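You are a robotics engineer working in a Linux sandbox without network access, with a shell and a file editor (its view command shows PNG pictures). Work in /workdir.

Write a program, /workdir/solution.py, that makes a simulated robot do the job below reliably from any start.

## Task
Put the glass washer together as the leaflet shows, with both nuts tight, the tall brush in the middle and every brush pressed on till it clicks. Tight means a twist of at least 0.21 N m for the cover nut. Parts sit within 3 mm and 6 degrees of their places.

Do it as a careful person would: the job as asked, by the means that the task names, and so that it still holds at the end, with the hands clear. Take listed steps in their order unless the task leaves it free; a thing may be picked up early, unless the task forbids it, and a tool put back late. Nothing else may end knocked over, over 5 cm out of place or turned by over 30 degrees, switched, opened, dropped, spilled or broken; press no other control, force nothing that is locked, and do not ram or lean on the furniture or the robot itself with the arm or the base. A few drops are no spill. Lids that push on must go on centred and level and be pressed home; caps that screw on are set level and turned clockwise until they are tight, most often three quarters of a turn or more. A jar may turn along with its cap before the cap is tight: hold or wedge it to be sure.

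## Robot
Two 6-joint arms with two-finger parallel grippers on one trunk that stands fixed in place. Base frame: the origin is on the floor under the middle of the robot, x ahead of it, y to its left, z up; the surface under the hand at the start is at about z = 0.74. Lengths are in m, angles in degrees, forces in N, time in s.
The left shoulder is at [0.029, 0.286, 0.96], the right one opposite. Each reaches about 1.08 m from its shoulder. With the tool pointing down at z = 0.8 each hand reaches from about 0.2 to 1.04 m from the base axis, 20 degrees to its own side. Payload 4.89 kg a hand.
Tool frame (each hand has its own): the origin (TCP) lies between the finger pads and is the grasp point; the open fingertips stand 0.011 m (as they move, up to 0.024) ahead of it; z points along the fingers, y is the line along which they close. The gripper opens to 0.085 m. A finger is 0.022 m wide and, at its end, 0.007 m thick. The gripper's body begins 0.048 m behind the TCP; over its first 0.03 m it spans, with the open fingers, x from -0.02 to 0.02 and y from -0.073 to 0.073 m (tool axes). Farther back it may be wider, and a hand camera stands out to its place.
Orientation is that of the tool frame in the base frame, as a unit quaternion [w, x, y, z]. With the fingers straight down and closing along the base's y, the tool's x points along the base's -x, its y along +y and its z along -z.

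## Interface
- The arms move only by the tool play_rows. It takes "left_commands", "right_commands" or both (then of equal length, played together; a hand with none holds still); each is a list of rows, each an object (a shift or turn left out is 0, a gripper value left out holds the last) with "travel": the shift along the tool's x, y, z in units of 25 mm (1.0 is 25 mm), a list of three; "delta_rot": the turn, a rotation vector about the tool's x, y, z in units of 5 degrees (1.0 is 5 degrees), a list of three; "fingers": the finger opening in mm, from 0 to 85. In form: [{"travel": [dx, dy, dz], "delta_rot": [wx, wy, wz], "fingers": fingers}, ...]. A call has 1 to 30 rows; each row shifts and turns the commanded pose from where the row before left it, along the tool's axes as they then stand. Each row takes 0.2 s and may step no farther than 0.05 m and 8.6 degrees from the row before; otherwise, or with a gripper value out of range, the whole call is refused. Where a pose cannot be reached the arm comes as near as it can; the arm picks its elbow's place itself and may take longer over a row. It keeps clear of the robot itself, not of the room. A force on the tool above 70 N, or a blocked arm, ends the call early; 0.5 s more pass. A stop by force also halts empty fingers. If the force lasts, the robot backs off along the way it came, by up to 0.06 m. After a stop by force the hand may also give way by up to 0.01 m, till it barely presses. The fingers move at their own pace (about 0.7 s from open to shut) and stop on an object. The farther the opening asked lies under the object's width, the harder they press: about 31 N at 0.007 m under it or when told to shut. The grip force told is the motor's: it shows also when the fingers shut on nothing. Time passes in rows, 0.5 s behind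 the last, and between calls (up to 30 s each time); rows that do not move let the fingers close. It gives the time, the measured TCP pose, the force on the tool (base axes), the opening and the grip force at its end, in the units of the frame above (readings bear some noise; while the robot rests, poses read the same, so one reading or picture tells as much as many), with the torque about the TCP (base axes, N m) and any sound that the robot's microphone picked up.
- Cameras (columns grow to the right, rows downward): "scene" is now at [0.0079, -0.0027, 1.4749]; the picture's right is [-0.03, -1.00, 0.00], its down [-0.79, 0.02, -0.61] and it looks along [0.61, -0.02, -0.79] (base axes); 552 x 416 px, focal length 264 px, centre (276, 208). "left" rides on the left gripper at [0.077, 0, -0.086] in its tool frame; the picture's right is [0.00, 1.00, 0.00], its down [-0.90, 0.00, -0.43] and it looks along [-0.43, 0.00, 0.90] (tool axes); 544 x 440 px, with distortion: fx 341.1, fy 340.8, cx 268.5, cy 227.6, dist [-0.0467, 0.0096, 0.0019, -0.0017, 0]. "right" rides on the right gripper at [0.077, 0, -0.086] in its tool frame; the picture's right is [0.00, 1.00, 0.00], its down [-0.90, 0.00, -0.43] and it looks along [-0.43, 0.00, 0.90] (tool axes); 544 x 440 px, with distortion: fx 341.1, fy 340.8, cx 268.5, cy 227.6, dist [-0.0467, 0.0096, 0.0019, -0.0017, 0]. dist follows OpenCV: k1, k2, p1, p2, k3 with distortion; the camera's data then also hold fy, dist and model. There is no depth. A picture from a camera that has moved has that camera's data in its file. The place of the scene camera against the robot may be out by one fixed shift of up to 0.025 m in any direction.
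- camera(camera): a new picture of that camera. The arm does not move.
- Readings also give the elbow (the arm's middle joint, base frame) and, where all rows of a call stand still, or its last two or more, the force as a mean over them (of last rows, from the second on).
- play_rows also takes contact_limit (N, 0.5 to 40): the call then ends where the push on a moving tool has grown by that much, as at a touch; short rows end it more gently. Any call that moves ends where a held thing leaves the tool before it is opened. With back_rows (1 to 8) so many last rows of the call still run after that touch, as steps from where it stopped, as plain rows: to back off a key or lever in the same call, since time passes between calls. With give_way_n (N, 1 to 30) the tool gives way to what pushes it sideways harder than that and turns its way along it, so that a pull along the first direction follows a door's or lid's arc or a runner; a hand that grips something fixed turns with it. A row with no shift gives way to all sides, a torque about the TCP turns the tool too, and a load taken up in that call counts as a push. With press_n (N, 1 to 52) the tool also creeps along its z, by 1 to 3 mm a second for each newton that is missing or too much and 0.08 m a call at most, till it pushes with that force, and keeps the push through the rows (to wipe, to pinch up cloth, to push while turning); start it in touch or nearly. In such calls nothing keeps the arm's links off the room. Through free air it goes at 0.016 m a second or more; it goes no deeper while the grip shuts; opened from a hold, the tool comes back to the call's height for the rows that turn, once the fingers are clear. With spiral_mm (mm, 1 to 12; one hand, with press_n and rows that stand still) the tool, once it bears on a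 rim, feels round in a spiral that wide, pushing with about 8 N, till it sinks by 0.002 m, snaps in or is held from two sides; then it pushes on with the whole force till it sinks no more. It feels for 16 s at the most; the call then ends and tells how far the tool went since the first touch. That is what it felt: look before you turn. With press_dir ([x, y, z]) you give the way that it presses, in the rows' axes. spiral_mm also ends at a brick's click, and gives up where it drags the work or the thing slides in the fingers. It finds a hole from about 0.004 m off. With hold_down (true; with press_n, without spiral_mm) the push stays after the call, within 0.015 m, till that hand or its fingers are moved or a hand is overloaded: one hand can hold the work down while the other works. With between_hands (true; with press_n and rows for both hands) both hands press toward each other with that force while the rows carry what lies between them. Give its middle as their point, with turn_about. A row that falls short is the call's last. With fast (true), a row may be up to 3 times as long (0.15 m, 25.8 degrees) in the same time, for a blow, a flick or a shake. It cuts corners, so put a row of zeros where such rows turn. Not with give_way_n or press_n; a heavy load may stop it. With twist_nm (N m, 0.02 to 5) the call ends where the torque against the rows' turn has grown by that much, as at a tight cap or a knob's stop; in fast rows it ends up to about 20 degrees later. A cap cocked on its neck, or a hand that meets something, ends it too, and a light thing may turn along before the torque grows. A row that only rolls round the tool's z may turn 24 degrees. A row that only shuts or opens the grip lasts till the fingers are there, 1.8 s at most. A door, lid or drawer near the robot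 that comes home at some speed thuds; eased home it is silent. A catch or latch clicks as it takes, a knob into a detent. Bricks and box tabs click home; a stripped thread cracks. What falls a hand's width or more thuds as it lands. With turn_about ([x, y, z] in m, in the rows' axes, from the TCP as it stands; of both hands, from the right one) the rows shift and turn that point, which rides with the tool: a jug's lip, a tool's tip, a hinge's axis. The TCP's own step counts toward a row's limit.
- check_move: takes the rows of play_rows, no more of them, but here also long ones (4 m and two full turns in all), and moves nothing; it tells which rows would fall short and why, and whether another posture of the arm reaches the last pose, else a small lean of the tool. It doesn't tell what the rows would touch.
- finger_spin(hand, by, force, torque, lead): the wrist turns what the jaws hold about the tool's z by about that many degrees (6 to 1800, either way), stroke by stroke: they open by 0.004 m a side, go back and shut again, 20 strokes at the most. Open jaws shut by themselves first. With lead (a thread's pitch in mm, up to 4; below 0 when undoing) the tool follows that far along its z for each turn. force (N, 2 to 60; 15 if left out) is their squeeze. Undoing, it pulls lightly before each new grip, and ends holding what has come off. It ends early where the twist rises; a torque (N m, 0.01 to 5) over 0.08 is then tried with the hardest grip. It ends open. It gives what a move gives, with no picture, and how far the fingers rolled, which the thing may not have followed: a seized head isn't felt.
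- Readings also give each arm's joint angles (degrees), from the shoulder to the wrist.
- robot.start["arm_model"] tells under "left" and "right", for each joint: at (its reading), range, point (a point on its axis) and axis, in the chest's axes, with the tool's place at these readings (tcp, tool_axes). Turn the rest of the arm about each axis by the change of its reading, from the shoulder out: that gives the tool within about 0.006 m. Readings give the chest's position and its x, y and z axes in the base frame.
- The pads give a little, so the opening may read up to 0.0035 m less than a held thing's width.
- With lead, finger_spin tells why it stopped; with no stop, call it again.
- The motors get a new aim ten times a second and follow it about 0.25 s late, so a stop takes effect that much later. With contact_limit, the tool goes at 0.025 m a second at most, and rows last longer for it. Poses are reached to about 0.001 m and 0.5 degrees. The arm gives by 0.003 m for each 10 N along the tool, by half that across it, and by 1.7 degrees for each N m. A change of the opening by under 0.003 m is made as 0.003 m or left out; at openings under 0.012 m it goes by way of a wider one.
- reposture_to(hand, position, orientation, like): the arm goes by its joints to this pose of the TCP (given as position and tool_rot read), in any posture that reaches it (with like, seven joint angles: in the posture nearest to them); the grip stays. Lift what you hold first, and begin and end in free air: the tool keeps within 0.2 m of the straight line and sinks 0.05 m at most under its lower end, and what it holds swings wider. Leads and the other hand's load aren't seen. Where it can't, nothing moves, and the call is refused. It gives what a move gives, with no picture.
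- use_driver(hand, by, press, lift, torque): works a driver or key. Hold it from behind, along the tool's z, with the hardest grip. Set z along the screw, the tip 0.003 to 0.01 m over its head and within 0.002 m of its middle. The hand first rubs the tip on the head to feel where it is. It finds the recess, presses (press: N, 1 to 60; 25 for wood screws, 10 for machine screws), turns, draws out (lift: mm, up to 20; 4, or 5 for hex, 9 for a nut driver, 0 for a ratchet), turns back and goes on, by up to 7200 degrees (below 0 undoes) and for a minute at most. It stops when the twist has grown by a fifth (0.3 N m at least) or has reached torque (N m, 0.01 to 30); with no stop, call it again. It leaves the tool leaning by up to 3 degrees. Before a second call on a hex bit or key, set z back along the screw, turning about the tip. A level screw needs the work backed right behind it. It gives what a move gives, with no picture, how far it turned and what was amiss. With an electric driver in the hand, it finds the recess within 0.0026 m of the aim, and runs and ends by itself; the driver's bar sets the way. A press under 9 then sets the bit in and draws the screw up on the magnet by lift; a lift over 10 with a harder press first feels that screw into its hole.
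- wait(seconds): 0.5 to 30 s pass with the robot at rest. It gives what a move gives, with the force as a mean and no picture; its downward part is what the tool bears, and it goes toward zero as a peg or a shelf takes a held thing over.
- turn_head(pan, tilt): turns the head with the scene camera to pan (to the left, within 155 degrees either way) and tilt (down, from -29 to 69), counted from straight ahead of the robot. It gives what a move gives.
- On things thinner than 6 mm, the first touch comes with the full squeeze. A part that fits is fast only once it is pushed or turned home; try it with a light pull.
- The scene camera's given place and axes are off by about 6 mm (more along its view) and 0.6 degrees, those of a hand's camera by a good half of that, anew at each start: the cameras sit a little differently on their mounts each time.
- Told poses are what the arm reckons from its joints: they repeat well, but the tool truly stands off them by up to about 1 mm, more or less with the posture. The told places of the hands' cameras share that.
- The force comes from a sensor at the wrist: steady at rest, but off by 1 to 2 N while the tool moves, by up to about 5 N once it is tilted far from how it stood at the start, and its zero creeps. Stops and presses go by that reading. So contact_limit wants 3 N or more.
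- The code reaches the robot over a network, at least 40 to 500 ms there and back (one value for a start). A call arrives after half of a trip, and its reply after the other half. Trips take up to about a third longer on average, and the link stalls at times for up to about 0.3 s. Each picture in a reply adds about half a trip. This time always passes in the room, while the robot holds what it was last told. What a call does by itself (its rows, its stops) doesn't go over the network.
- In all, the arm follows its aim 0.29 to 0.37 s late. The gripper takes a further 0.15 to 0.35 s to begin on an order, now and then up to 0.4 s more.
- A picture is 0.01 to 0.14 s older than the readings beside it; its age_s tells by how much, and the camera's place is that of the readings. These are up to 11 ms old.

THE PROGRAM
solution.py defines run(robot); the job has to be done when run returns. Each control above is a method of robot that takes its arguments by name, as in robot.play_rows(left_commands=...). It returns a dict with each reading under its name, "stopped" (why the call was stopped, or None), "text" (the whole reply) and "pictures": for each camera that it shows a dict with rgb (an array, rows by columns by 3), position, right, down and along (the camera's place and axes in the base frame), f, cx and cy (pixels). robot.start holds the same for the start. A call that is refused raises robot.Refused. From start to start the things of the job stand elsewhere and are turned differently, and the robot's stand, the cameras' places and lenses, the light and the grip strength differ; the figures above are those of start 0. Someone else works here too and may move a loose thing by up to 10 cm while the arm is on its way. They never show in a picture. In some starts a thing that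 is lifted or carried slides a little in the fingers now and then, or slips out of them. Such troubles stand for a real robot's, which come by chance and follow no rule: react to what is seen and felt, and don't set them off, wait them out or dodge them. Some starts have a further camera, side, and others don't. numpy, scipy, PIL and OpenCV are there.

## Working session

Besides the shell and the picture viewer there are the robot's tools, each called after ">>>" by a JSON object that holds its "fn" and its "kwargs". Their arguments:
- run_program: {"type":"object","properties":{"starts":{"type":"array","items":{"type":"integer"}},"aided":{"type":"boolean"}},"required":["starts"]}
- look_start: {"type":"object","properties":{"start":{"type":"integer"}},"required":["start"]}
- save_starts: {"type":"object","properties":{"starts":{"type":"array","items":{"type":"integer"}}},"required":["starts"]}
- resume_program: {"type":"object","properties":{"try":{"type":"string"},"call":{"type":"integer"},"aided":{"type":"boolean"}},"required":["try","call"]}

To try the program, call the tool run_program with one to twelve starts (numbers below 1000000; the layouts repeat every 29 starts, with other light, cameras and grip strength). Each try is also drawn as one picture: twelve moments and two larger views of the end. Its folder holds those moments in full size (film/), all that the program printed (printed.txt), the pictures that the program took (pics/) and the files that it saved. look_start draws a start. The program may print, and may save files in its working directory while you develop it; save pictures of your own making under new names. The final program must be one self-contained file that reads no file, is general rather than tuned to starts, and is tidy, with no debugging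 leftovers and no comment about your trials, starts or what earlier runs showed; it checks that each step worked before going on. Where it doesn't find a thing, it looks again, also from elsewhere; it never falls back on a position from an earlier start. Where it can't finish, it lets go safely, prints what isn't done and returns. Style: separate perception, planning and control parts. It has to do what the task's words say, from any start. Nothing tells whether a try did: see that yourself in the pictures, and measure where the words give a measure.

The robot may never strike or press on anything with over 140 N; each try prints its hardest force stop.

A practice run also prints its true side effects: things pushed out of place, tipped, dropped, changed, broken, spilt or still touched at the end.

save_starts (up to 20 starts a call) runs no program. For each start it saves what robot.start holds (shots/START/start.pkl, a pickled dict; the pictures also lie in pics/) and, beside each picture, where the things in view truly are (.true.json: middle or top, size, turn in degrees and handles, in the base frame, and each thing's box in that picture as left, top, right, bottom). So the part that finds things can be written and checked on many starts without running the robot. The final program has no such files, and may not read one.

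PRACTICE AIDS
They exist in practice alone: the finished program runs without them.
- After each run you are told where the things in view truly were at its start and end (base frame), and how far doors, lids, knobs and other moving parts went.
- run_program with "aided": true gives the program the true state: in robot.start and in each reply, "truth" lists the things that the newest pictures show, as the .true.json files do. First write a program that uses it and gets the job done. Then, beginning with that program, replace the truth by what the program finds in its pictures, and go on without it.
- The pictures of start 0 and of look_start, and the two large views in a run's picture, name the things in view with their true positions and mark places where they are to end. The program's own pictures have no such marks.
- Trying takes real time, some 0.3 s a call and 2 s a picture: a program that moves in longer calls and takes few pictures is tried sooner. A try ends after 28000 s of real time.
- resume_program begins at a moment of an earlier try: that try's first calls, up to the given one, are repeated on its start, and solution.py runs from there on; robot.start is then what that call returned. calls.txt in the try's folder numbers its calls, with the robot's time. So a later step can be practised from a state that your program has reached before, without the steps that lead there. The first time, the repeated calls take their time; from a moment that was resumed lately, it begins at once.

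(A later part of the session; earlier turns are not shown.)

```bash
cd /workdir; ls; wc -l src/*; cat src/p0_head.py src/p1_geometry.py src/p1b_shapes.py
```

```text
dev
dev_v1
pics
runs
shots
solution.py
src
src_v1
src_v2
src_v3
start0
   26 src/p0_head.py
  113 src/p1_geometry.py
  204 src/p1b_shapes.py
  308 src/p2_perception.py
  165 src/p2b_search.py
  434 src/p3_planning.py
  178 src/p4_control.py
  448 src/p5_job.py
 1876 total
"""Assembles the five-brush glass washer as its leaflet shows.

Order of work: five gears, the cover, both nuts, the tall brush, the four short brushes.
Everything is found with the two hand cameras. The file has these parts:

    geometry    poses, and the shapes of the parts and of the hand
    perception  pictures in, places of things out
    planning    which hand, which grip, which way
    control     the robot's calls
    job         the steps, their checks and their retries

Lengths are in metres, angles in degrees, forces in newtons.
"""
import re
from collections import Counter
from contextlib import suppress
from dataclasses import dataclass, field, replace
from functools import cache, cached_property
from itertools import product

import cv2
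import numpy as np
from scipy import ndimage
from scipy.spatial import ConvexHull, cKDTree
from scipy.spatial.transform import Rotation


# ======================================================================================
# Geometry
# ======================================================================================

SIDES = {"left": 1, "right": -1}
UP = np.array([0.0, 0.0, 1.0])
FINGERS_DOWN = np.diag([-1.0, 1.0, -1.0])
CAMERA_PLACE = np.array([0.077, 0.0, -0.086])    # in the tool's frame
CAMERA_AXIS = np.array([-0.431, 0.0, 0.902])
OPEN = 0.085


def turn(axis, degrees):
    """The rotation matrix about the axis "x", "y" or "z"."""
    c, s = np.cos(np.radians(degrees)), np.sin(np.radians(degrees))
    return np.array({"x": [[1, 0, 0], [0, c, -s], [0, s, c]],
                     "y": [[c, 0, s], [0, 1, 0], [-s, 0, c]],
                     "z": [[c, -s, 0], [s, c, 0], [0, 0, 1]]}[axis], dtype=float)


def swung(start, end, limit=180):
    """The least rotation that turns one direction into another, or toward it by so many degrees."""
    axis = np.cross(start, end)
    angle = min(np.arctan2(np.linalg.norm(axis), np.dot(start, end)), np.radians(limit))
    return Rotation.from_rotvec(angle * unit(axis + [0, 1e-12, 0])).as_matrix()


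def wrap(angle, period=360.0):
    return (angle + period / 2) % period - period / 2


def heading(vector):
    return float(np.degrees(np.arctan2(vector[1], vector[0])))


def unit(vector):
    return np.asarray(vector, float) / np.linalg.norm(vector, axis=-1, keepdims=True)


@dataclass
class Frame:
    """A place and its axes (the columns of a matrix)."""
    origin: np.ndarray
    axes: np.ndarray = field(default_factory=lambda: np.eye(3))

    def __post_init__(self):
        self.origin = np.array(self.origin, float)

    def __call__(self, points):
        return np.asarray(points, float) @ self.axes.T + self.origin

    def __matmul__(self, other):
        return Frame(self(other.origin), self.axes @ other.axes)

    @property
    def inverse(self):
        return Frame(-self.origin @ self.axes, self.axes.T)

    @property
    def yaw(self):
        return heading(self.axes[:, 0])

    @property
    def tilt(self):
        return float(np.degrees(np.arccos(np.clip(self.axes[2, 2], -1, 1))))

    def nudged(self, step):
        """Shifted by step[:3] along its own axes and turned by the rotation vector step[3:]."""
        return self @ Frame(step[:3], Rotation.from_rotvec(step[3:]).as_matrix())


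def upright(x, y, z, yaw=0.0):
    return Frame([x, y, z], turn("z", yaw))


def pose(position, yaw=0.0, pitch=0.0, roll=0.0):
    """A tool pose. All angles 0: fingers down, camera toward the robot. Yaw counts whole turns."""
    return np.array([*position, yaw, pitch, roll], float)


def tool_frame(tool_pose):
    yaw, pitch, roll = tool_pose[3:]
    return Frame(tool_pose[:3], turn("z", yaw) @ turn("y", -pitch) @ turn("x", roll) @ FINGERS_DOWN)


def pose_of(frame, near_yaw):
    yaw, pitch, roll = Rotation.from_matrix(frame.axes @ FINGERS_DOWN).as_euler("ZYX", degrees=True)
    return pose(frame.origin, near_yaw + wrap(yaw - near_yaw), -pitch, roll)


def raised(tool_pose, height):
    return tool_pose + np.array([0, 0, height, 0, 0, 0])


def at_height(tool_pose, z):
    return raised(tool_pose, z - tool_pose[2])


def advanced(tool_pose, distance):
    """The pose moved along the fingers."""
    return pose(tool_frame(tool_pose)([0, 0, distance]), *tool_pose[3:])


def alike(poses, other):
    """Whether poses are much the same as the other one."""
    return np.linalg.norm((poses - other) / [0.04, 0.04, 0.04, 50, 10, 10], axis=-1) < 1


def viewing_pose(target, distance, yaw=0.0, pitch=0.0):
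    """The tool pose at which the hand camera looks at the target from that distance."""
    axes = tool_frame(pose([0, 0, 0], yaw, pitch)).axes
    return pose(np.asarray(target) - axes @ (CAMERA_AXIS * distance + CAMERA_PLACE), yaw, pitch)


# --------------------------------------------------------------------------------------
# Shapes. A part's frame has its origin under its middle and z pointing up through it.
# --------------------------------------------------------------------------------------

def circle(radius, z=0.0, centre=(0.0, 0.0), count=32):
    angles = np.linspace(0, 2 * np.pi, count, endpoint=False)
    return np.c_[centre[0] + radius * np.cos(angles), centre[1] + radius * np.sin(angles),
                 np.full(count, z)]


def revolved(*profile, centre=(0.0, 0.0)):
    """A convex solid from (radius, z) pairs."""
    return np.vstack([circle(radius, z, centre) for radius, z in profile])


def box(xs, ys, zs):
    return np.array(list(product(xs, ys, zs)), float)


def rounded_slab(half_width, radius, bottom, top, bevel):
    inner = half_width - radius
    ring = revolved((radius - bevel, bottom), (radius, bottom + bevel),
                    (radius, top - bevel), (radius - bevel, top))
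    return ring + np.c_[np.where(ring[:, :2] >= 0, inner, -inner), np.zeros(len(ring))]


def surface_points(solids, spacing=0.004):
    """Points spread evenly over the surfaces of convex solids."""
    points = []
    for solid in solids:
        for a, b, c in solid[ConvexHull(solid, qhull_options="QJ").simplices]:
            longest = np.linalg.norm([b - a, c - a, c - b], axis=1).max()
            u, v = np.meshgrid(*2 * [np.linspace(0, 1, int(longest / spacing) + 2)])
            keep = u + v <= 1 + 1e-9
            points.append(a + np.outer(u[keep], b - a) + np.outer(v[keep], c - a))
    points = np.vstack(points)
    return points[np.unique(np.round(points / spacing), axis=0, return_index=True)[1]]


@dataclass(eq=False)
class Shape:
    name: str
    paint: str
    solids: list                # convex pieces that make up the whole of it
    faces: list                 # convex pieces whose outline shows in its paint
    rough: float = 0.0          # how ragged that outline is
    holes: tuple = ()           # (x, y, radius), in the top of the first face
    screens: tuple = ()         # convex pieces that hide the outline

    @cached_property
    def points(self):
        return surface_points(self.solids)

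    @cached_property
    def height(self):
        return max(solid[:, 2].max() for solid in self.solids)

    @property
    def round(self):
        return self.paint not in ("teal", "paper")


@dataclass(eq=False)
class Thing:
    shape: Shape
    frame: Frame
    score: float = 0.0          # the share of its outline that the pictures bear out
    seen: float = 0.0           # how much outline they show, in whole outlines

    def shows(self, score, seen):
        return self.score > score and self.seen > seen

    @property
    def middle(self):
        return self.frame([0, 0, self.shape.height / 2])

    @property
    def lies(self):
        """Whether it is a brush on its side."""
        return self.shape in BRUSHES and abs(self.frame.tilt - 90) < 45

    @property
    def tumbled(self):
        return self.frame.tilt > 40 and not self.lies

    @property
    def floor(self):
        return np.vstack(self.solids)[:, 2].min()

    @property
    def astray(self):
        """Whether it does anything but stand or lie on the table as it should."""
        return abs(self.frame.tilt - 90 * self.lies) > 7 or self.floor > TABLE + 0.003

    @property
    def points(self):
        return self.frame(self.shape.points)

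    @property
    def solids(self):
        return [self.frame(solid) for solid in self.shape.solids]


TABLE = 0.74
PINS = [(0.0, 0.0), *product((-0.0496, 0.0496), repeat=2)]
STUDS = [(-0.075, 0.0), (0.075, 0.0)]
BRUSH_RADIUS = 0.026
COVER_TOP = 0.037


def gear_shape():
    solids = [revolved((0.0365, 0), (0.0365, 0.010)), revolved((0.009, 0.010), (0.009, 0.040)),
              revolved((0.0055, 0.040), (0.0055, 0.058))]
    return Shape("gear", "cream", solids, [circle(0.035, 0.010, count=48)], rough=0.002)


def cover_shape():
    plate = box((-0.09, 0.09), (-0.09, 0.09), (0, 0.005))
    ribs = [box((-0.02, 0.02), (y - 0.006, y + 0.006), (0.005, 0.026)) for y in (-0.07, 0.07)]
    holes = [(*pin, 0.01025) for pin in PINS] + [(*stud, 0.005) for stud in STUDS]
    return Shape("cover", "teal", [plate, *ribs], [plate], holes=tuple(holes))


def nut_shape():
    body = revolved((0.0142, 0.004), (0.0142, 0.016), (0.0132, 0.017))
    return Shape("nut", "yellow", [body, revolved((0.009, 0), (0.009, 0.004))], [body], rough=0.0004)


def brush_shape(name, length):
    bristles = revolved((0.0255, 0.016), (0.0265, 0.020), (0.0265, length - 0.020),
                        (0.023, length - 0.008), (0.013, length))
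    hub = [revolved((0.018, 0), (0.018, 0.004)), revolved((0.012, 0.004), (0.012, 0.016))]
    return Shape(name, "black", [bristles, *hub], [bristles, *hub], rough=0.0012)


def leaflet_shape():
    sheet = np.array([[x, y, z] for y in (-0.21, 0.21) for x, z in ((0, 0), (0.135, 0.265))])
    stand = np.vstack([sheet, [[0.193, -0.21, 0], [0.193, 0.21, 0]]])
    return Shape("leaflet", "paper", [stand], [sheet], rough=0.0025)


GEAR, COVER, NUT, LEAFLET = gear_shape(), cover_shape(), nut_shape(), leaflet_shape()
TALL_BRUSH, SHORT_BRUSH = brush_shape("tall brush", 0.155), brush_shape("short brush", 0.115)
BRUSHES = (TALL_BRUSH, SHORT_BRUSH)
LIFTED_GEAR = replace(GEAR, faces=[circle(0.0357, 0.0095, count=48)])   # the flanks of its teeth are lit
TUMBLED = {GEAR: replace(GEAR, paint="ivory", faces=[revolved((0.0357, 0), (0.0357, 0.010)), GEAR.solids[1]]),
           NUT: replace(NUT, faces=NUT.solids)}
WAISTS = {GEAR: 0.028, NUT: 0.0105}     # where along their axes these can be held from any side


@dataclass(eq=False)
class Seat:
    """Where a part belongs, in the base's frame."""
    shape: Shape
    name: str
    frame: Frame


SEATS = [*(Seat(GEAR, f"gear {n}", upright(*pin, 0.020)) for n, pin in enumerate(PINS, 1)),
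         Seat(COVER, "the cover", upright(0, 0, 0.032)),
         *(Seat(NUT, f"nut {n}", upright(*stud, 0.036)) for n, stud in enumerate(STUDS, 1)),
         Seat(TALL_BRUSH, "the tall brush", upright(*PINS[0], 0.060)),
         *(Seat(SHORT_BRUSH, f"short brush {n}", upright(*pin, 0.060)) for n, pin in enumerate(PINS[1:], 1))]


@cache
def washer_shape(*seats):
    """The base with parts on these seats."""
    body = rounded_slab(0.095, 0.020, 0.006, 0.020, 0.0015)
    posts = [revolved((0.004, 0.020), (0.004, top), centre=centre)
             for centres, top in ((STUDS, 0.053), (PINS, 0.041)) for centre in centres]
    parts = [Thing(seat.shape, seat.frame) for seat in seats]
    plates = [part.solids[0] for part in parts if part.shape is COVER]
    screens = [solid for part in parts if part.shape is not COVER for solid in part.solids]
    solids = [body, *posts, *(solid for part in parts for solid in part.solids)]
    return Shape("washer", "teal", solids, [body, *plates], screens=tuple(screens))


def fingertip(gap):
    """How far the fingertips stand ahead of the tool's origin."""
    return 0.024 - 0.013 * ((gap - 0.010) / 0.075) ** 2


def finger_solids(gap):
    inner, tip = gap / 2, fingertip(gap)
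    pad = [(inner, tip), (inner + 0.008, tip), (inner + 0.015, tip - 0.022),
           (inner + 0.017, tip - 0.042), (inner, tip - 0.042)]
    links = [(inner, tip - 0.040), (inner + 0.030, tip - 0.043), (inner + 0.034, tip - 0.052),
             (0.071, -0.075), (0.071, -0.095), (0.010, -0.095)]
    return [np.array([[x, side * y, z] for y, z in section for x in (-half, half)])
            for side in (-1, 1) for section, half in ((pad, 0.011), (links, 0.015))]


PALM = box((-0.02, 0.02), (-0.04, 0.04), (-0.048, -0.115))
WRIST = [revolved((0.025, -0.08), (0.04, -0.11), (0.045, -0.30)),
         box((0.0, 0.105), (-0.024, 0.024), (-0.086, -0.14)),
         box((-0.066, 0.0), (-0.024, 0.024), (-0.091, -0.14))]


@cache
def hand_points(gap):
    return np.vstack([surface_points(finger_solids(gap)), surface_points([PALM, *WRIST], 0.010)])
```

```bash
cd /workdir; cat src/p2_perception.py
```

```text
# ======================================================================================
# Perception
# ======================================================================================

# For each paint, in the order in which they are looked for: the mix of red, green and blue in which
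# it stands out, and the least step in that mix, as a share of the brightness, that counts as its edge.
PAINTS = {"paper": ((0.0, 1.0, 0.0), 0.05), "teal": ((-1.0, 0.5, 0.5), 0.12), "black": ((0.0, -0.5, -0.5), 0.25),
          "cream": ((0.0, 1.0, 0.0), 0.05), "ivory": ((0.7, 0.6, -1.0), 0.05), "yellow": ((0.5, 0.5, -1.0), 0.10)}
EDGE_STEP = 0.0046      # outlines are sampled at the pitch of the gears' teeth


def told_camera(picture):
    u, _, vt = np.linalg.svd(np.array([picture["right"], picture["down"], picture["along"]]).T)
    return Frame(picture["position"], u @ vt)


class Mount:
    """What is learnt about one hand camera: how it sits on the hand, and its colour cast."""

    def __init__(self, picture, tool):
        self.on_tool = tool.inverse @ told_camera(picture)
        self.error = np.zeros(6)
        self.white = np.ones(3)

    def balance(self, views):
        """Takes the commonest near-grey colour in the views, the table's, for grey."""
        pixels = np.vstack([cv2.blur(v.rgb, (5, 5))[~v.hidden][::7] for v in views]).astype(float)
        pixels = pixels[(pixels.min(axis=1) > 70) & (pixels.max(axis=1) < 245)]
        tints = np.log(pixels / pixels[:, 1:2])
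        grey = np.zeros(3)
        for width in (0.3, 0.12, 0.06):
            near = np.abs(tints - grey).max(axis=1) < width
            grey = np.median(tints[near], axis=0) if near.any() else grey
        self.white = np.exp(grey)


@dataclass
class Edges:
    """Points on a thing's outline, in its frame, and where a picture shows them."""
    points: np.ndarray
    normals: np.ndarray
    pixels: np.ndarray
    slack: np.ndarray           # in pixels: how closely the two can be expected to agree
    found: np.ndarray
    seen: float


class View:
    """One picture from a hand camera."""

    def __init__(self, picture, mount, gap):
        self.rgb, self.mount, self.gap = np.asarray(picture["rgb"]), mount, gap
        self.told = told_camera(picture)
        self.focal = np.array([picture["f"], picture["fy"]])
        self.centre = np.array([picture["cx"], picture["cy"]])
        self.distortion = picture["dist"]

    @property
    def camera(self):
        return self.told.nudged(self.mount.error)

    @property
    def tool(self):
        return self.told @ self.mount.on_tool.inverse

    def project(self, points, camera=None):
        """Pixels and depths."""
        local = (camera or self.camera).inverse(points)
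        depth = np.maximum(local[..., 2], 0.01)
        x, y = np.clip(np.moveaxis(local[..., :2], -1, 0) / depth, -3, 3)
        k1, k2, p1, p2, k3 = self.distortion
        r2 = np.minimum(x * x + y * y, 2.0)
        gain = 1 + r2 * (k1 + r2 * (k2 + r2 * k3))
        bent = np.stack([x * gain + 2 * p1 * x * y + p2 * (r2 + 2 * x * x),
                         y * gain + 2 * p2 * x * y + p1 * (r2 + 2 * y * y)], axis=-1)
        return bent * self.focal + self.centre, depth

    def silhouette(self, solids, margin=0):
        mask = np.zeros(self.rgb.shape[:2], np.uint8)
        camera = self.camera
        for solid in solids:
            pixels, depth = self.project(solid, camera)
            if depth.max() > 0.01:
                hull = cv2.convexHull(np.round(pixels).astype(np.int32))
                cv2.fillConvexPoly(mask, hull, 1)
                cv2.polylines(mask, [hull], True, 1, 2 * margin + 1)
        return mask > 0

    @cached_property
    def hidden(self):
        """Where the picture tells nothing: behind the fingers, and where it is washed out."""
        fingers = self.silhouette([self.tool(solid) for solid in [*finger_solids(self.gap), PALM]], 5)
        return fingers | ndimage.minimum_filter(self.rgb.min(axis=2) > 245, 9)

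    def covered(self, things):
        return self.hidden | self.silhouette([solid for thing in things for solid in thing.solids], 1)

    @staticmethod
    def sample(image, pixels, outside=0):
        maps = np.ascontiguousarray(pixels, np.float32).reshape(len(pixels), -1, 2)
        values = cv2.remap(image.astype(np.float32, copy=False), maps, None, cv2.INTER_LINEAR,
                           borderValue=(outside,) * 4)
        return values.reshape(pixels.shape[:-1] + image.shape[2:])

    @cached_property
    def colours(self):
        return (self.rgb / self.mount.white).astype(np.float32)

    @cached_property
    def painted(self):
        """For each paint, the pixels that have it."""
        red, green, blue = np.moveaxis(cv2.GaussianBlur(self.colours, (0, 0), 1.0) + 4, -1, 0)
        grey = (np.abs(red / green - 1) < 0.06) & (np.abs(blue / green - 1) < 0.06)
        plain = ndimage.minimum_filter(green, 21) > 0.8 * ndimage.maximum_filter(green, 21)
        table = self._level(green, grey & plain & ~self.hidden & (green > 0.35 * np.percentile(green, 75)))
        warmth = 1 - 2 * blue / (red + green)
        lightness = np.where(red > table, red / table + 2 * np.maximum(warmth, 0), 0)
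        return {"paper": (lightness > 1.27) & (warmth < 0.3),
                "teal": (red < 0.76 * green) & (green > 0.25 * table),
                "black": green + blue < 0.9 * table,
                "cream": (lightness > 1.13) & (warmth < 0.24),
                "ivory": (warmth > 0.08) & (warmth < 0.3) & (red > 0.7 * table),
                "yellow": (warmth > 0.24) & (green - blue > 0.22 * table)}

    @staticmethod
    def _level(brightness, chosen):
        """The brightness of the chosen pixels, spread smoothly over the whole picture."""
        def spread(values, width):
            coarse = cv2.resize(values.astype(np.float32), None, fx=1 / 8, fy=1 / 8,
                                interpolation=cv2.INTER_AREA)
            return cv2.GaussianBlur(coarse, (0, 0), width) + 0.02 * cv2.GaussianBlur(coarse, (0, 0), 4 * width)
        level = (spread(brightness * chosen, 3) + 1e-6 * np.median(brightness)) / (spread(chosen, 3) + 1e-6)
        return cv2.resize(level, brightness.shape[::-1])

    def _loops(self, thing):
        """The thing's outlines as closed lines in its frame; 1 for an outer one, -1 for a hole."""
        for face in thing.shape.faces:
            local = (self.camera.inverse @ thing.frame)(face)
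            flat = (1000 * local[:, :2] / np.maximum(local[:, 2:], 0.01)).astype(np.float32)
            yield face[cv2.convexHull(flat, returnPoints=False).ravel()], 1, face
        for x, y, radius in thing.shape.holes:
            face = thing.shape.faces[0]
            yield circle(radius, face[:, 2].max(), (x, y)), -1, face

    def _outline(self, thing, covered):
        """The outline points that can show, the outward normals there, and their share of all."""
        points, normals, spans, total = [], [], [], 0
        for loop, sign, face in self._loops(thing):
            loop = np.vstack([loop, loop[:1]])
            pixels, depth = self.project(thing.frame(loop))
            lengths = np.linalg.norm(np.diff(pixels, axis=0), axis=1) * depth[1:] / self.focal[0]
            along = np.r_[0, np.cumsum(lengths)]
            marks = np.linspace(0, along[-1], 2 * int(np.clip(along[-1] / EDGE_STEP, 16, 200)) + 1)
            samples = np.stack([np.interp(marks, along, loop[:, k]) for k in range(3)], axis=1)
            shown = self.project(thing.frame(samples))[0]
            span = np.diff(shown[::2], axis=0)
            normal = unit(span[:, ::-1] * [1, -1] + 1e-9)
            normal *= sign * np.sign(np.sum(normal * (shown[1::2] - shown.mean(axis=0))))
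            others = [thing.frame(other) for other in [*thing.shape.faces, *thing.shape.screens] if other is not face]
            probes = shown[1::2, None] + normal[:, None] * np.array([[-2.0], [3.0]])
            free = self.sample(covered | self.silhouette(others), probes, outside=1).max(axis=1) == 0
            points.append(samples[1::2][free]), normals.append(normal[free]), spans.append(span[free])
            total += len(free)
        points = np.vstack(points)
        return points, np.vstack(normals), np.vstack(spans), len(points) / total

    def edges(self, thing, reach, covered):
        """Looks for the thing's edges within that reach of where they are expected."""
        points, normals, spans, seen = self._outline(thing, covered)
        if len(points) < 3:
            return None
        pixels, depth = self.project(thing.frame(points))
        scale = self.focal[0] / np.median(depth)
        blur = np.hypot(0.8, thing.shape.rough * scale)
        reach = max(reach * scale, 2.0)
        offsets = np.arange(-np.ceil(reach + 3 * blur), np.ceil(reach + 3 * blur) + 0.1, 0.5)
        grid = (pixels[:, None, None] + normals[:, None, None] * offsets[:, None, None]
                + spans[:, None, None] * np.linspace(-0.4, 0.4, 5)[:, None])
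        colours = self.sample(self.colours, np.clip(grid, 0, np.array(self.rgb.shape[1::-1]) - 1)).mean(axis=2)
        mix, least = PAINTS[thing.shape.paint]
        drop = -ndimage.gaussian_filter1d(colours @ mix, 2 * blur, order=1, mode="nearest") * 5 * blur
        blocked = ndimage.maximum_filter1d(self.sample(covered, grid[:, :, 2], outside=1), 5) > 0
        peaks = (drop == ndimage.maximum_filter1d(drop, 3)) & ~blocked & (np.abs(offsets) <= reach)
        best = np.argmax(peaks * drop * np.exp(-0.5 * (offsets / reach) ** 2), axis=1).clip(1, len(offsets) - 2)
        rows = np.arange(len(best))
        before, top, after = (drop[rows, best + k] for k in (-1, 0, 1))
        shift = offsets[best] + 0.25 * (after - before) / np.maximum(2 * top - before - after, 1e-6)
        brightness = ndimage.maximum_filter1d(colours[..., 1], int(8 * blur))[rows, best]
        found = peaks[rows, best] & (top > least * (brightness + 10))
        slack = np.full(len(points), np.hypot(0.5, 0.35 * thing.shape.rough * scale))
        return Edges(points, normals, pixels + normals * (shift * found)[:, None], slack, found, seen)


def misfit(view, edges, frame, camera=None):
    """How far the outline lies from the edges in the picture, in units of their slack."""
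    pixels = view.project(frame(edges.points), camera)[0]
    return (np.sum((pixels - edges.pixels) * edges.normals, axis=1) / edges.slack)[edges.found]


def robust_step(residuals, start, spread, tolerance):
    """Parameters that make the residuals small, each held toward 0 within its spread."""
    spread = np.asarray(spread, float)
    free = np.flatnonzero(spread)
    here = residuals(start)
    slopes = np.stack([(residuals(start + 1e-5 * np.eye(len(start))[k]) - here) / 1e-5 * spread[k]
                       for k in free], axis=1)
    step = np.zeros(len(free))
    for width in tolerance * np.array([4, 3, 2, 1.5, 1, 1]):
        weighted = slopes.T / (1 + ((here + slopes @ step) / width) ** 2)
        step = -np.linalg.solve(weighted @ slopes + np.eye(len(free)), weighted @ here + start[free] / spread[free])
    result = start.copy()
    result[free] += step * spread[free]
    return result


ON_TABLE = (0.02, 0.02, 0, 0, 0, 0.2)       # how a thing may move: shifts, then turns in radians
NEAR = 0.003


def settle(guess, views, covered, spread, about, reach):
    """The thing moved, in the axes of the frame `about`, till its outline matches edges within that reach."""
    relative = about.inverse @ guess.frame
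    change, thing = np.zeros(6), Thing(guess.shape, guess.frame)
    for span in (reach, reach / 2, reach / 4, 0.002):
        looks = [(view, view.edges(thing, max(span, 0.002), mask)) for view, mask in zip(views, covered)]
        looks = [(view, edges) for view, edges in looks if edges is not None]
        if sum(edges.found.sum() for _, edges in looks) < 6:
            return Thing(guess.shape, guess.frame, 0.0, sum(edges.seen for _, edges in looks))

        def residuals(trial):
            return np.concatenate([misfit(view, edges, about.nudged(trial) @ relative) for view, edges in looks])
        change = robust_step(residuals, change, spread, max(1.0, span / NEAR))
        thing.frame = about.nudged(change) @ relative
    thing.score = np.sum(np.abs(residuals(change)) < 3.5) / sum(len(edges.points) for _, edges in looks)
    thing.seen = sum(edges.seen for _, edges in looks)
    return thing


def may_hide(other, thing, view):
    """A thing astray may rest on another, which then hides none of it. The plane between the two tells."""
    if not thing.astray:
        return True
    points = other.points
    nearest = points[np.linalg.norm(points - thing.middle, axis=1).argmin()]
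    return np.dot(view.camera.origin - nearest, thing.middle - nearest) < 0


def fit(guess, views, others=(), spread=ON_TABLE, about=None, reach=0.012):
    """The thing as the views show it. Edges near the guess are tried first: a far one may be another's."""
    if about is None and guess.shape.round and abs(guess.frame.axes[2, 2]) > 0.9:
        spread = (*spread[:5], 0)
    covered = [view.covered([other for other in others if may_hide(other, guess, view)]) for view in views]
    about = about or Frame(guess.middle)
    model = Thing(TUMBLED.get(guess.shape, guess.shape), guess.frame) if guess.tumbled else guess
    best = settle(model, views, covered, spread, about, NEAR)
    if best.score <= 0.9 and reach > NEAR:
        best = max(best, settle(model, views, covered, spread, about, reach), key=lambda thing: thing.score)
    return replace(best, shape=guess.shape)


def fit_washer(guess, view, others):
    """The cover has some play, so the outline of the base itself has the last word."""
    whole, shape = fit(guess, [view], others), guess.shape
    bare = replace(shape, faces=shape.faces[:1], screens=(*shape.screens, *shape.faces[1:]))
    base = fit(Thing(bare, whole.frame), [view], others, (0.001, 0.001, 0, 0, 0, 0.005), reach=NEAR)
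    return replace(whole, frame=base.frame)


def fit_load(load, view, play):
    """The thing in the fingers, in the tool's frame. A brush may have swung about the line between the pads."""
    shape = LIFTED_GEAR if load.shape is GEAR else load.shape
    fits = []
    for swing in (0, -12, 12, -24, 24, -36, 36, -48, 48) if load.shape in BRUSHES else [0]:
        guess = Thing(shape, view.tool @ Frame([0, 0, 0], turn("y", swing)) @ load.frame)
        fits.append((fit(guess, [view], spread=play, about=view.tool), 0.15 if swing else 0.0))
    best = max(fits, key=lambda pair: pair[0].score - pair[1])[0]
    return replace(best, shape=load.shape, frame=view.tool.inverse @ best.frame)


def calibrate(mount, base, views):
    """Finds how the camera sits on its hand, and the base, from views of the base near, far and all round."""
    spread = [0.02, 0.02, 0, 0, 0, 0.1, 0.004, 0.004, 0.004, 0.01, 0.01, 0.01]
    change = np.r_[np.zeros(6), mount.error]
    for reach in (0.012, 0.006, 0.003, 0.002, 0.002):
        thing = Thing(base.shape, base.frame.nudged(change[:6]))
        looks = [(view, view.edges(thing, reach, view.hidden)) for view in views]

        def residuals(trial):
            return np.concatenate([misfit(view, edges, base.frame.nudged(trial[:6]), view.told.nudged(trial[6:]))
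                                   for view, edges in looks if edges is not None])
        change = robust_step(residuals, change, spread, max(1.0, reach / NEAR))
        mount.error = change[6:]
    return Thing(base.shape, base.frame.nudged(change[:6]))


def turn_to_studs(base, views):
    """The turn, none or a quarter, that lays the base's x through its studs. Its outline does not tell."""
    def steel_share(quarter):
        tips = (base.frame @ quarter)([[x, y, z] for x, y in STUDS for z in (0.049, 0.051, 0.053)])
        votes = []
        for view in views:
            pixels = view.project(tips)[0]
            on_base = view.silhouette(base.solids[:1]) & ~view.hidden
            votes += list(view.sample(view.painted["teal"], pixels)[view.sample(on_base, pixels) == 1] < 0.5)
        return np.mean(votes) if votes else 0.5
    return max((upright(0, 0, 0), upright(0, 0, 0, 90)), key=steel_share)
```

```bash
cd /workdir; cat src/p2b_search.py
```

```text
# --------------------------------------------------------------------------------------
# Searching: the views are laid onto a level grid, and footprints are matched against it.
# --------------------------------------------------------------------------------------

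CELL = 0.004
GRID = np.stack(np.meshgrid(np.arange(0.10, 1.20, CELL), np.arange(-0.85, 0.85, CELL), indexing="ij"), axis=-1)


@dataclass
class Stance:
    """A way in which a shape can rest on the table."""
    frame: Frame                # over the middle of the footprint, from the table's top
    footprint: np.ndarray
    level: float                # the height at which the footprint shows
    yaws: tuple = (0,)
    twins: tuple = (0,)         # turns that leave the footprint as it is, but not the thing


def stances(shape):
    flat, square = Frame([0, 0, 0]), range(0, 90, 6)
    if shape is LEAFLET:
        yield Stance(Frame([-0.006, 0, 0]), box((-0.004, 0.004), (-0.21, 0.21), [0]), 0.0, range(-40, 41, 2))
    elif shape is COVER:
        yield Stance(flat, shape.faces[0], 0.004, square, (0, 90))
    elif shape is GEAR:
        yield Stance(flat, circle(0.034), 0.010)
    elif shape is NUT:
        yield Stance(flat, circle(0.014), 0.012)
    elif shape in BRUSHES:
        lying = Frame([-shape.height / 2, 0, BRUSH_RADIUS], turn("y", 90))
        footprint = box((0.005 - shape.height / 2, shape.height / 2 - 0.005), (-0.025, 0.025), [0])
        yield Stance(lying, footprint, BRUSH_RADIUS, range(0, 180, 12), (0, 180))
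        yield Stance(flat, circle(0.024), 0.45 * shape.height)
    else:
        yield Stance(flat, shape.faces[0], shape.faces[-1][:, 2].max() - 0.004, square)


def paint_map(views, paint, z, others):
    """For each cell at that height: 1 if the views show the paint there, -1 if not, 0 if unseen."""
    points = np.dstack([GRID, np.full(GRID.shape[:2], z)])
    votes, count = 0, 0
    for view in views:
        pixels = view.project(points)[0]
        shown = ~view.covered(others)
        votes = votes + view.sample(shown * (2.0 * view.painted[paint] - 1), pixels)
        count = count + view.sample(shown, pixels)
    return votes / np.maximum(count, 1)


def footprint_template(footprint, yaw):
    half = int(np.linalg.norm(footprint[:, :2], axis=1).max() / CELL) + 6
    corners = (footprint @ turn("z", yaw).T)[:, 1::-1] / CELL + half
    inside = np.zeros((2 * half + 1,) * 2, np.uint8)
    cv2.fillConvexPoly(inside, cv2.convexHull(np.round(corners * 16).astype(np.int32)), 1, shift=4)
    distance = ndimage.distance_transform_edt(1 - inside)
    around = (distance > 1) & (distance <= 4)
    return (inside / inside.sum() - around / around.sum()).astype(np.float32) / 2


def proposals(shape, count, views, others, heights=(TABLE,)):
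    """That many rough guesses for each stance of the shape, resting at one of those heights."""
    for stance in stances(shape):
        maps = {z: paint_map(views, shape.paint, z + stance.level, others) for z in heights}
        trials = list(product(heights, stance.yaws))
        matches = np.array([cv2.filter2D(maps[z], -1, footprint_template(stance.footprint, yaw),
                                         borderType=cv2.BORDER_CONSTANT) for z, yaw in trials])
        best = matches.max(axis=0)
        peaks = np.argwhere((best > 0.3) & (best == ndimage.maximum_filter(best, 9)))
        for i, j in sorted(peaks, key=lambda peak: -best[tuple(peak)])[:count]:
            z, yaw = trials[matches[:, i, j].argmax()]
            for extra in stance.twins:
                yield Thing(shape, upright(*GRID[i, j], z, yaw + extra) @ stance.frame, best[i, j])


def overlapping(one, other):
    """Whether the middle of either lies within the other's footprint."""
    def covers(thing, point):
        hull = cv2.convexHull(np.vstack(thing.solids)[:, :2].astype(np.float32))
        return cv2.pointPolygonTest(hull, tuple(map(float, point[:2])), True) > -0.005
    return covers(one, other.middle) or covers(other, one.middle)


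def fit_by_hand(guess, views, others):
    """Views are fitted together only where they agree: from one hand, with its camera calibrated."""
    exact, groups = guess.shape is not LEAFLET, {}
    for view in views:
        groups.setdefault(view.mount if exact and view.mount.error.any() else view, []).append(view)
    fits = [fit(guess, group, others, reach=0.012 if exact else 0.03) for group in groups.values()]
    seen = sum(thing.seen for thing in fits)
    score = sum(thing.score * thing.seen for thing in fits) / max(seen, 1e-9)
    return Thing(guess.shape, max(fits, key=lambda thing: thing.score * thing.seen).frame, score, seen)


def sureness(thing):
    return thing.score * thing.seen / (thing.seen + 0.15)


def search(wanted, views, known=(), hints=()):
    """The things that the views show beside the known ones, of each shape as many as are wanted at most.

    Hints are further guesses to try. What is found in one paint masks the search in the next.
    """
    found = []
    for paint in PAINTS:
        others, shapes = [*known, *found], [shape for shape in wanted if shape.paint == paint]
        guesses = [hint for hint in hints if hint.shape in shapes]
        guesses += [guess for shape in shapes for guess in proposals(shape, wanted[shape] + 10, views, others)]
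        fits = [fit_by_hand(guess, views, others) for guess in guesses]
        for thing in sorted(fits, key=sureness, reverse=True):
            wanting = sum(other.shape is thing.shape for other in found) < wanted[thing.shape]
            if wanting and sureness(thing) > 0.62 and not any(overlapping(thing, other) for other in [*known, *found]):
                found.append(thing)
    return found


# --------------------------------------------------------------------------------------
# A part that has fallen may rest any way up, and on other things.
# --------------------------------------------------------------------------------------

def taken(thing, known):
    """Whether one of the known things is where this one would be."""
    return any(np.linalg.norm(thing.middle - other.middle) < 0.02 for other in known if other.shape is thing.shape)


def suspects(shape, views, known):
    """Rough guesses at where a thing of that shape rests, on the table or above it, the best first."""
    twins = [thing for thing in known if thing.shape.paint == shape.paint]
    guesses = proposals(shape, 12, views, twins, TABLE + np.arange(0, 0.08, 0.012))
    return sorted((guess for guess in guesses if not taken(guess, known)), key=lambda guess: -guess.score)


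def tipped(guess):
    """The guess as it is, and tipped over in many ways."""
    centre = Frame(guess.frame(guess.shape.faces[0].mean(axis=0)))
    tilts = {NUT: [45, 90, 135], GEAR: [20, 55, 90, 122]}.get(guess.shape, [20])
    for tilt, yaw in [(0, 0), *product(tilts, range(0, 360, 45))]:
        tip = Frame([0, 0, 0], turn("z", yaw) @ turn("y", tilt) @ turn("z", -yaw))
        yield Thing(guess.shape, centre @ tip @ centre.inverse @ guess.frame)


def fit_freely(guess, views, others):
    """A nut keeps its tilt, for its outline is too nearly round to tell it."""
    if guess.shape is NUT:
        return fit(guess, views, others, (0.02, 0.02, 0.02, 0, 0, 0.3))
    spread = (0.02, 0.02, 0.02, 0.3, 0.3, 0 if guess.shape.round else 0.2)
    return fit(guess, views, others, spread, Frame(guess.middle, guess.frame.axes))


def right_way_up(nut):
    """A nut has the same outline upside down, but then it seems to be sunk into the table or the cover."""
    if not nut.tumbled and any(0.0015 < level - nut.floor < 0.007 for level in (TABLE, TABLE + COVER_TOP)):
        return replace(nut, frame=nut.frame @ Frame([0, 0, 2 * WAISTS[NUT]], turn("y", 180)))
    return nut


def search_astray(shape, spot, views, known):
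    """The thing of that shape near the spot, however it rests, or None."""
    guesses = [guess for guess in suspects(shape, views, known) if np.linalg.norm(guess.middle - spot) < 0.08]
    fits = [fit_freely(start, views, known) for guess in guesses[:3] for start in tipped(guess)]
    fits = [thing for thing in fits if thing.floor > TABLE - 0.007 and thing.frame.tilt < (130 if shape is GEAR else 180) and not taken(thing, known)]
    fits = [fit_freely(thing, views, known) for thing in sorted(fits, key=sureness)[-4:]]
    best = max((thing for thing in fits if thing.shows(0.65, 0.6)), key=sureness, default=None)
    return right_way_up(best) if best and shape is NUT else best
```

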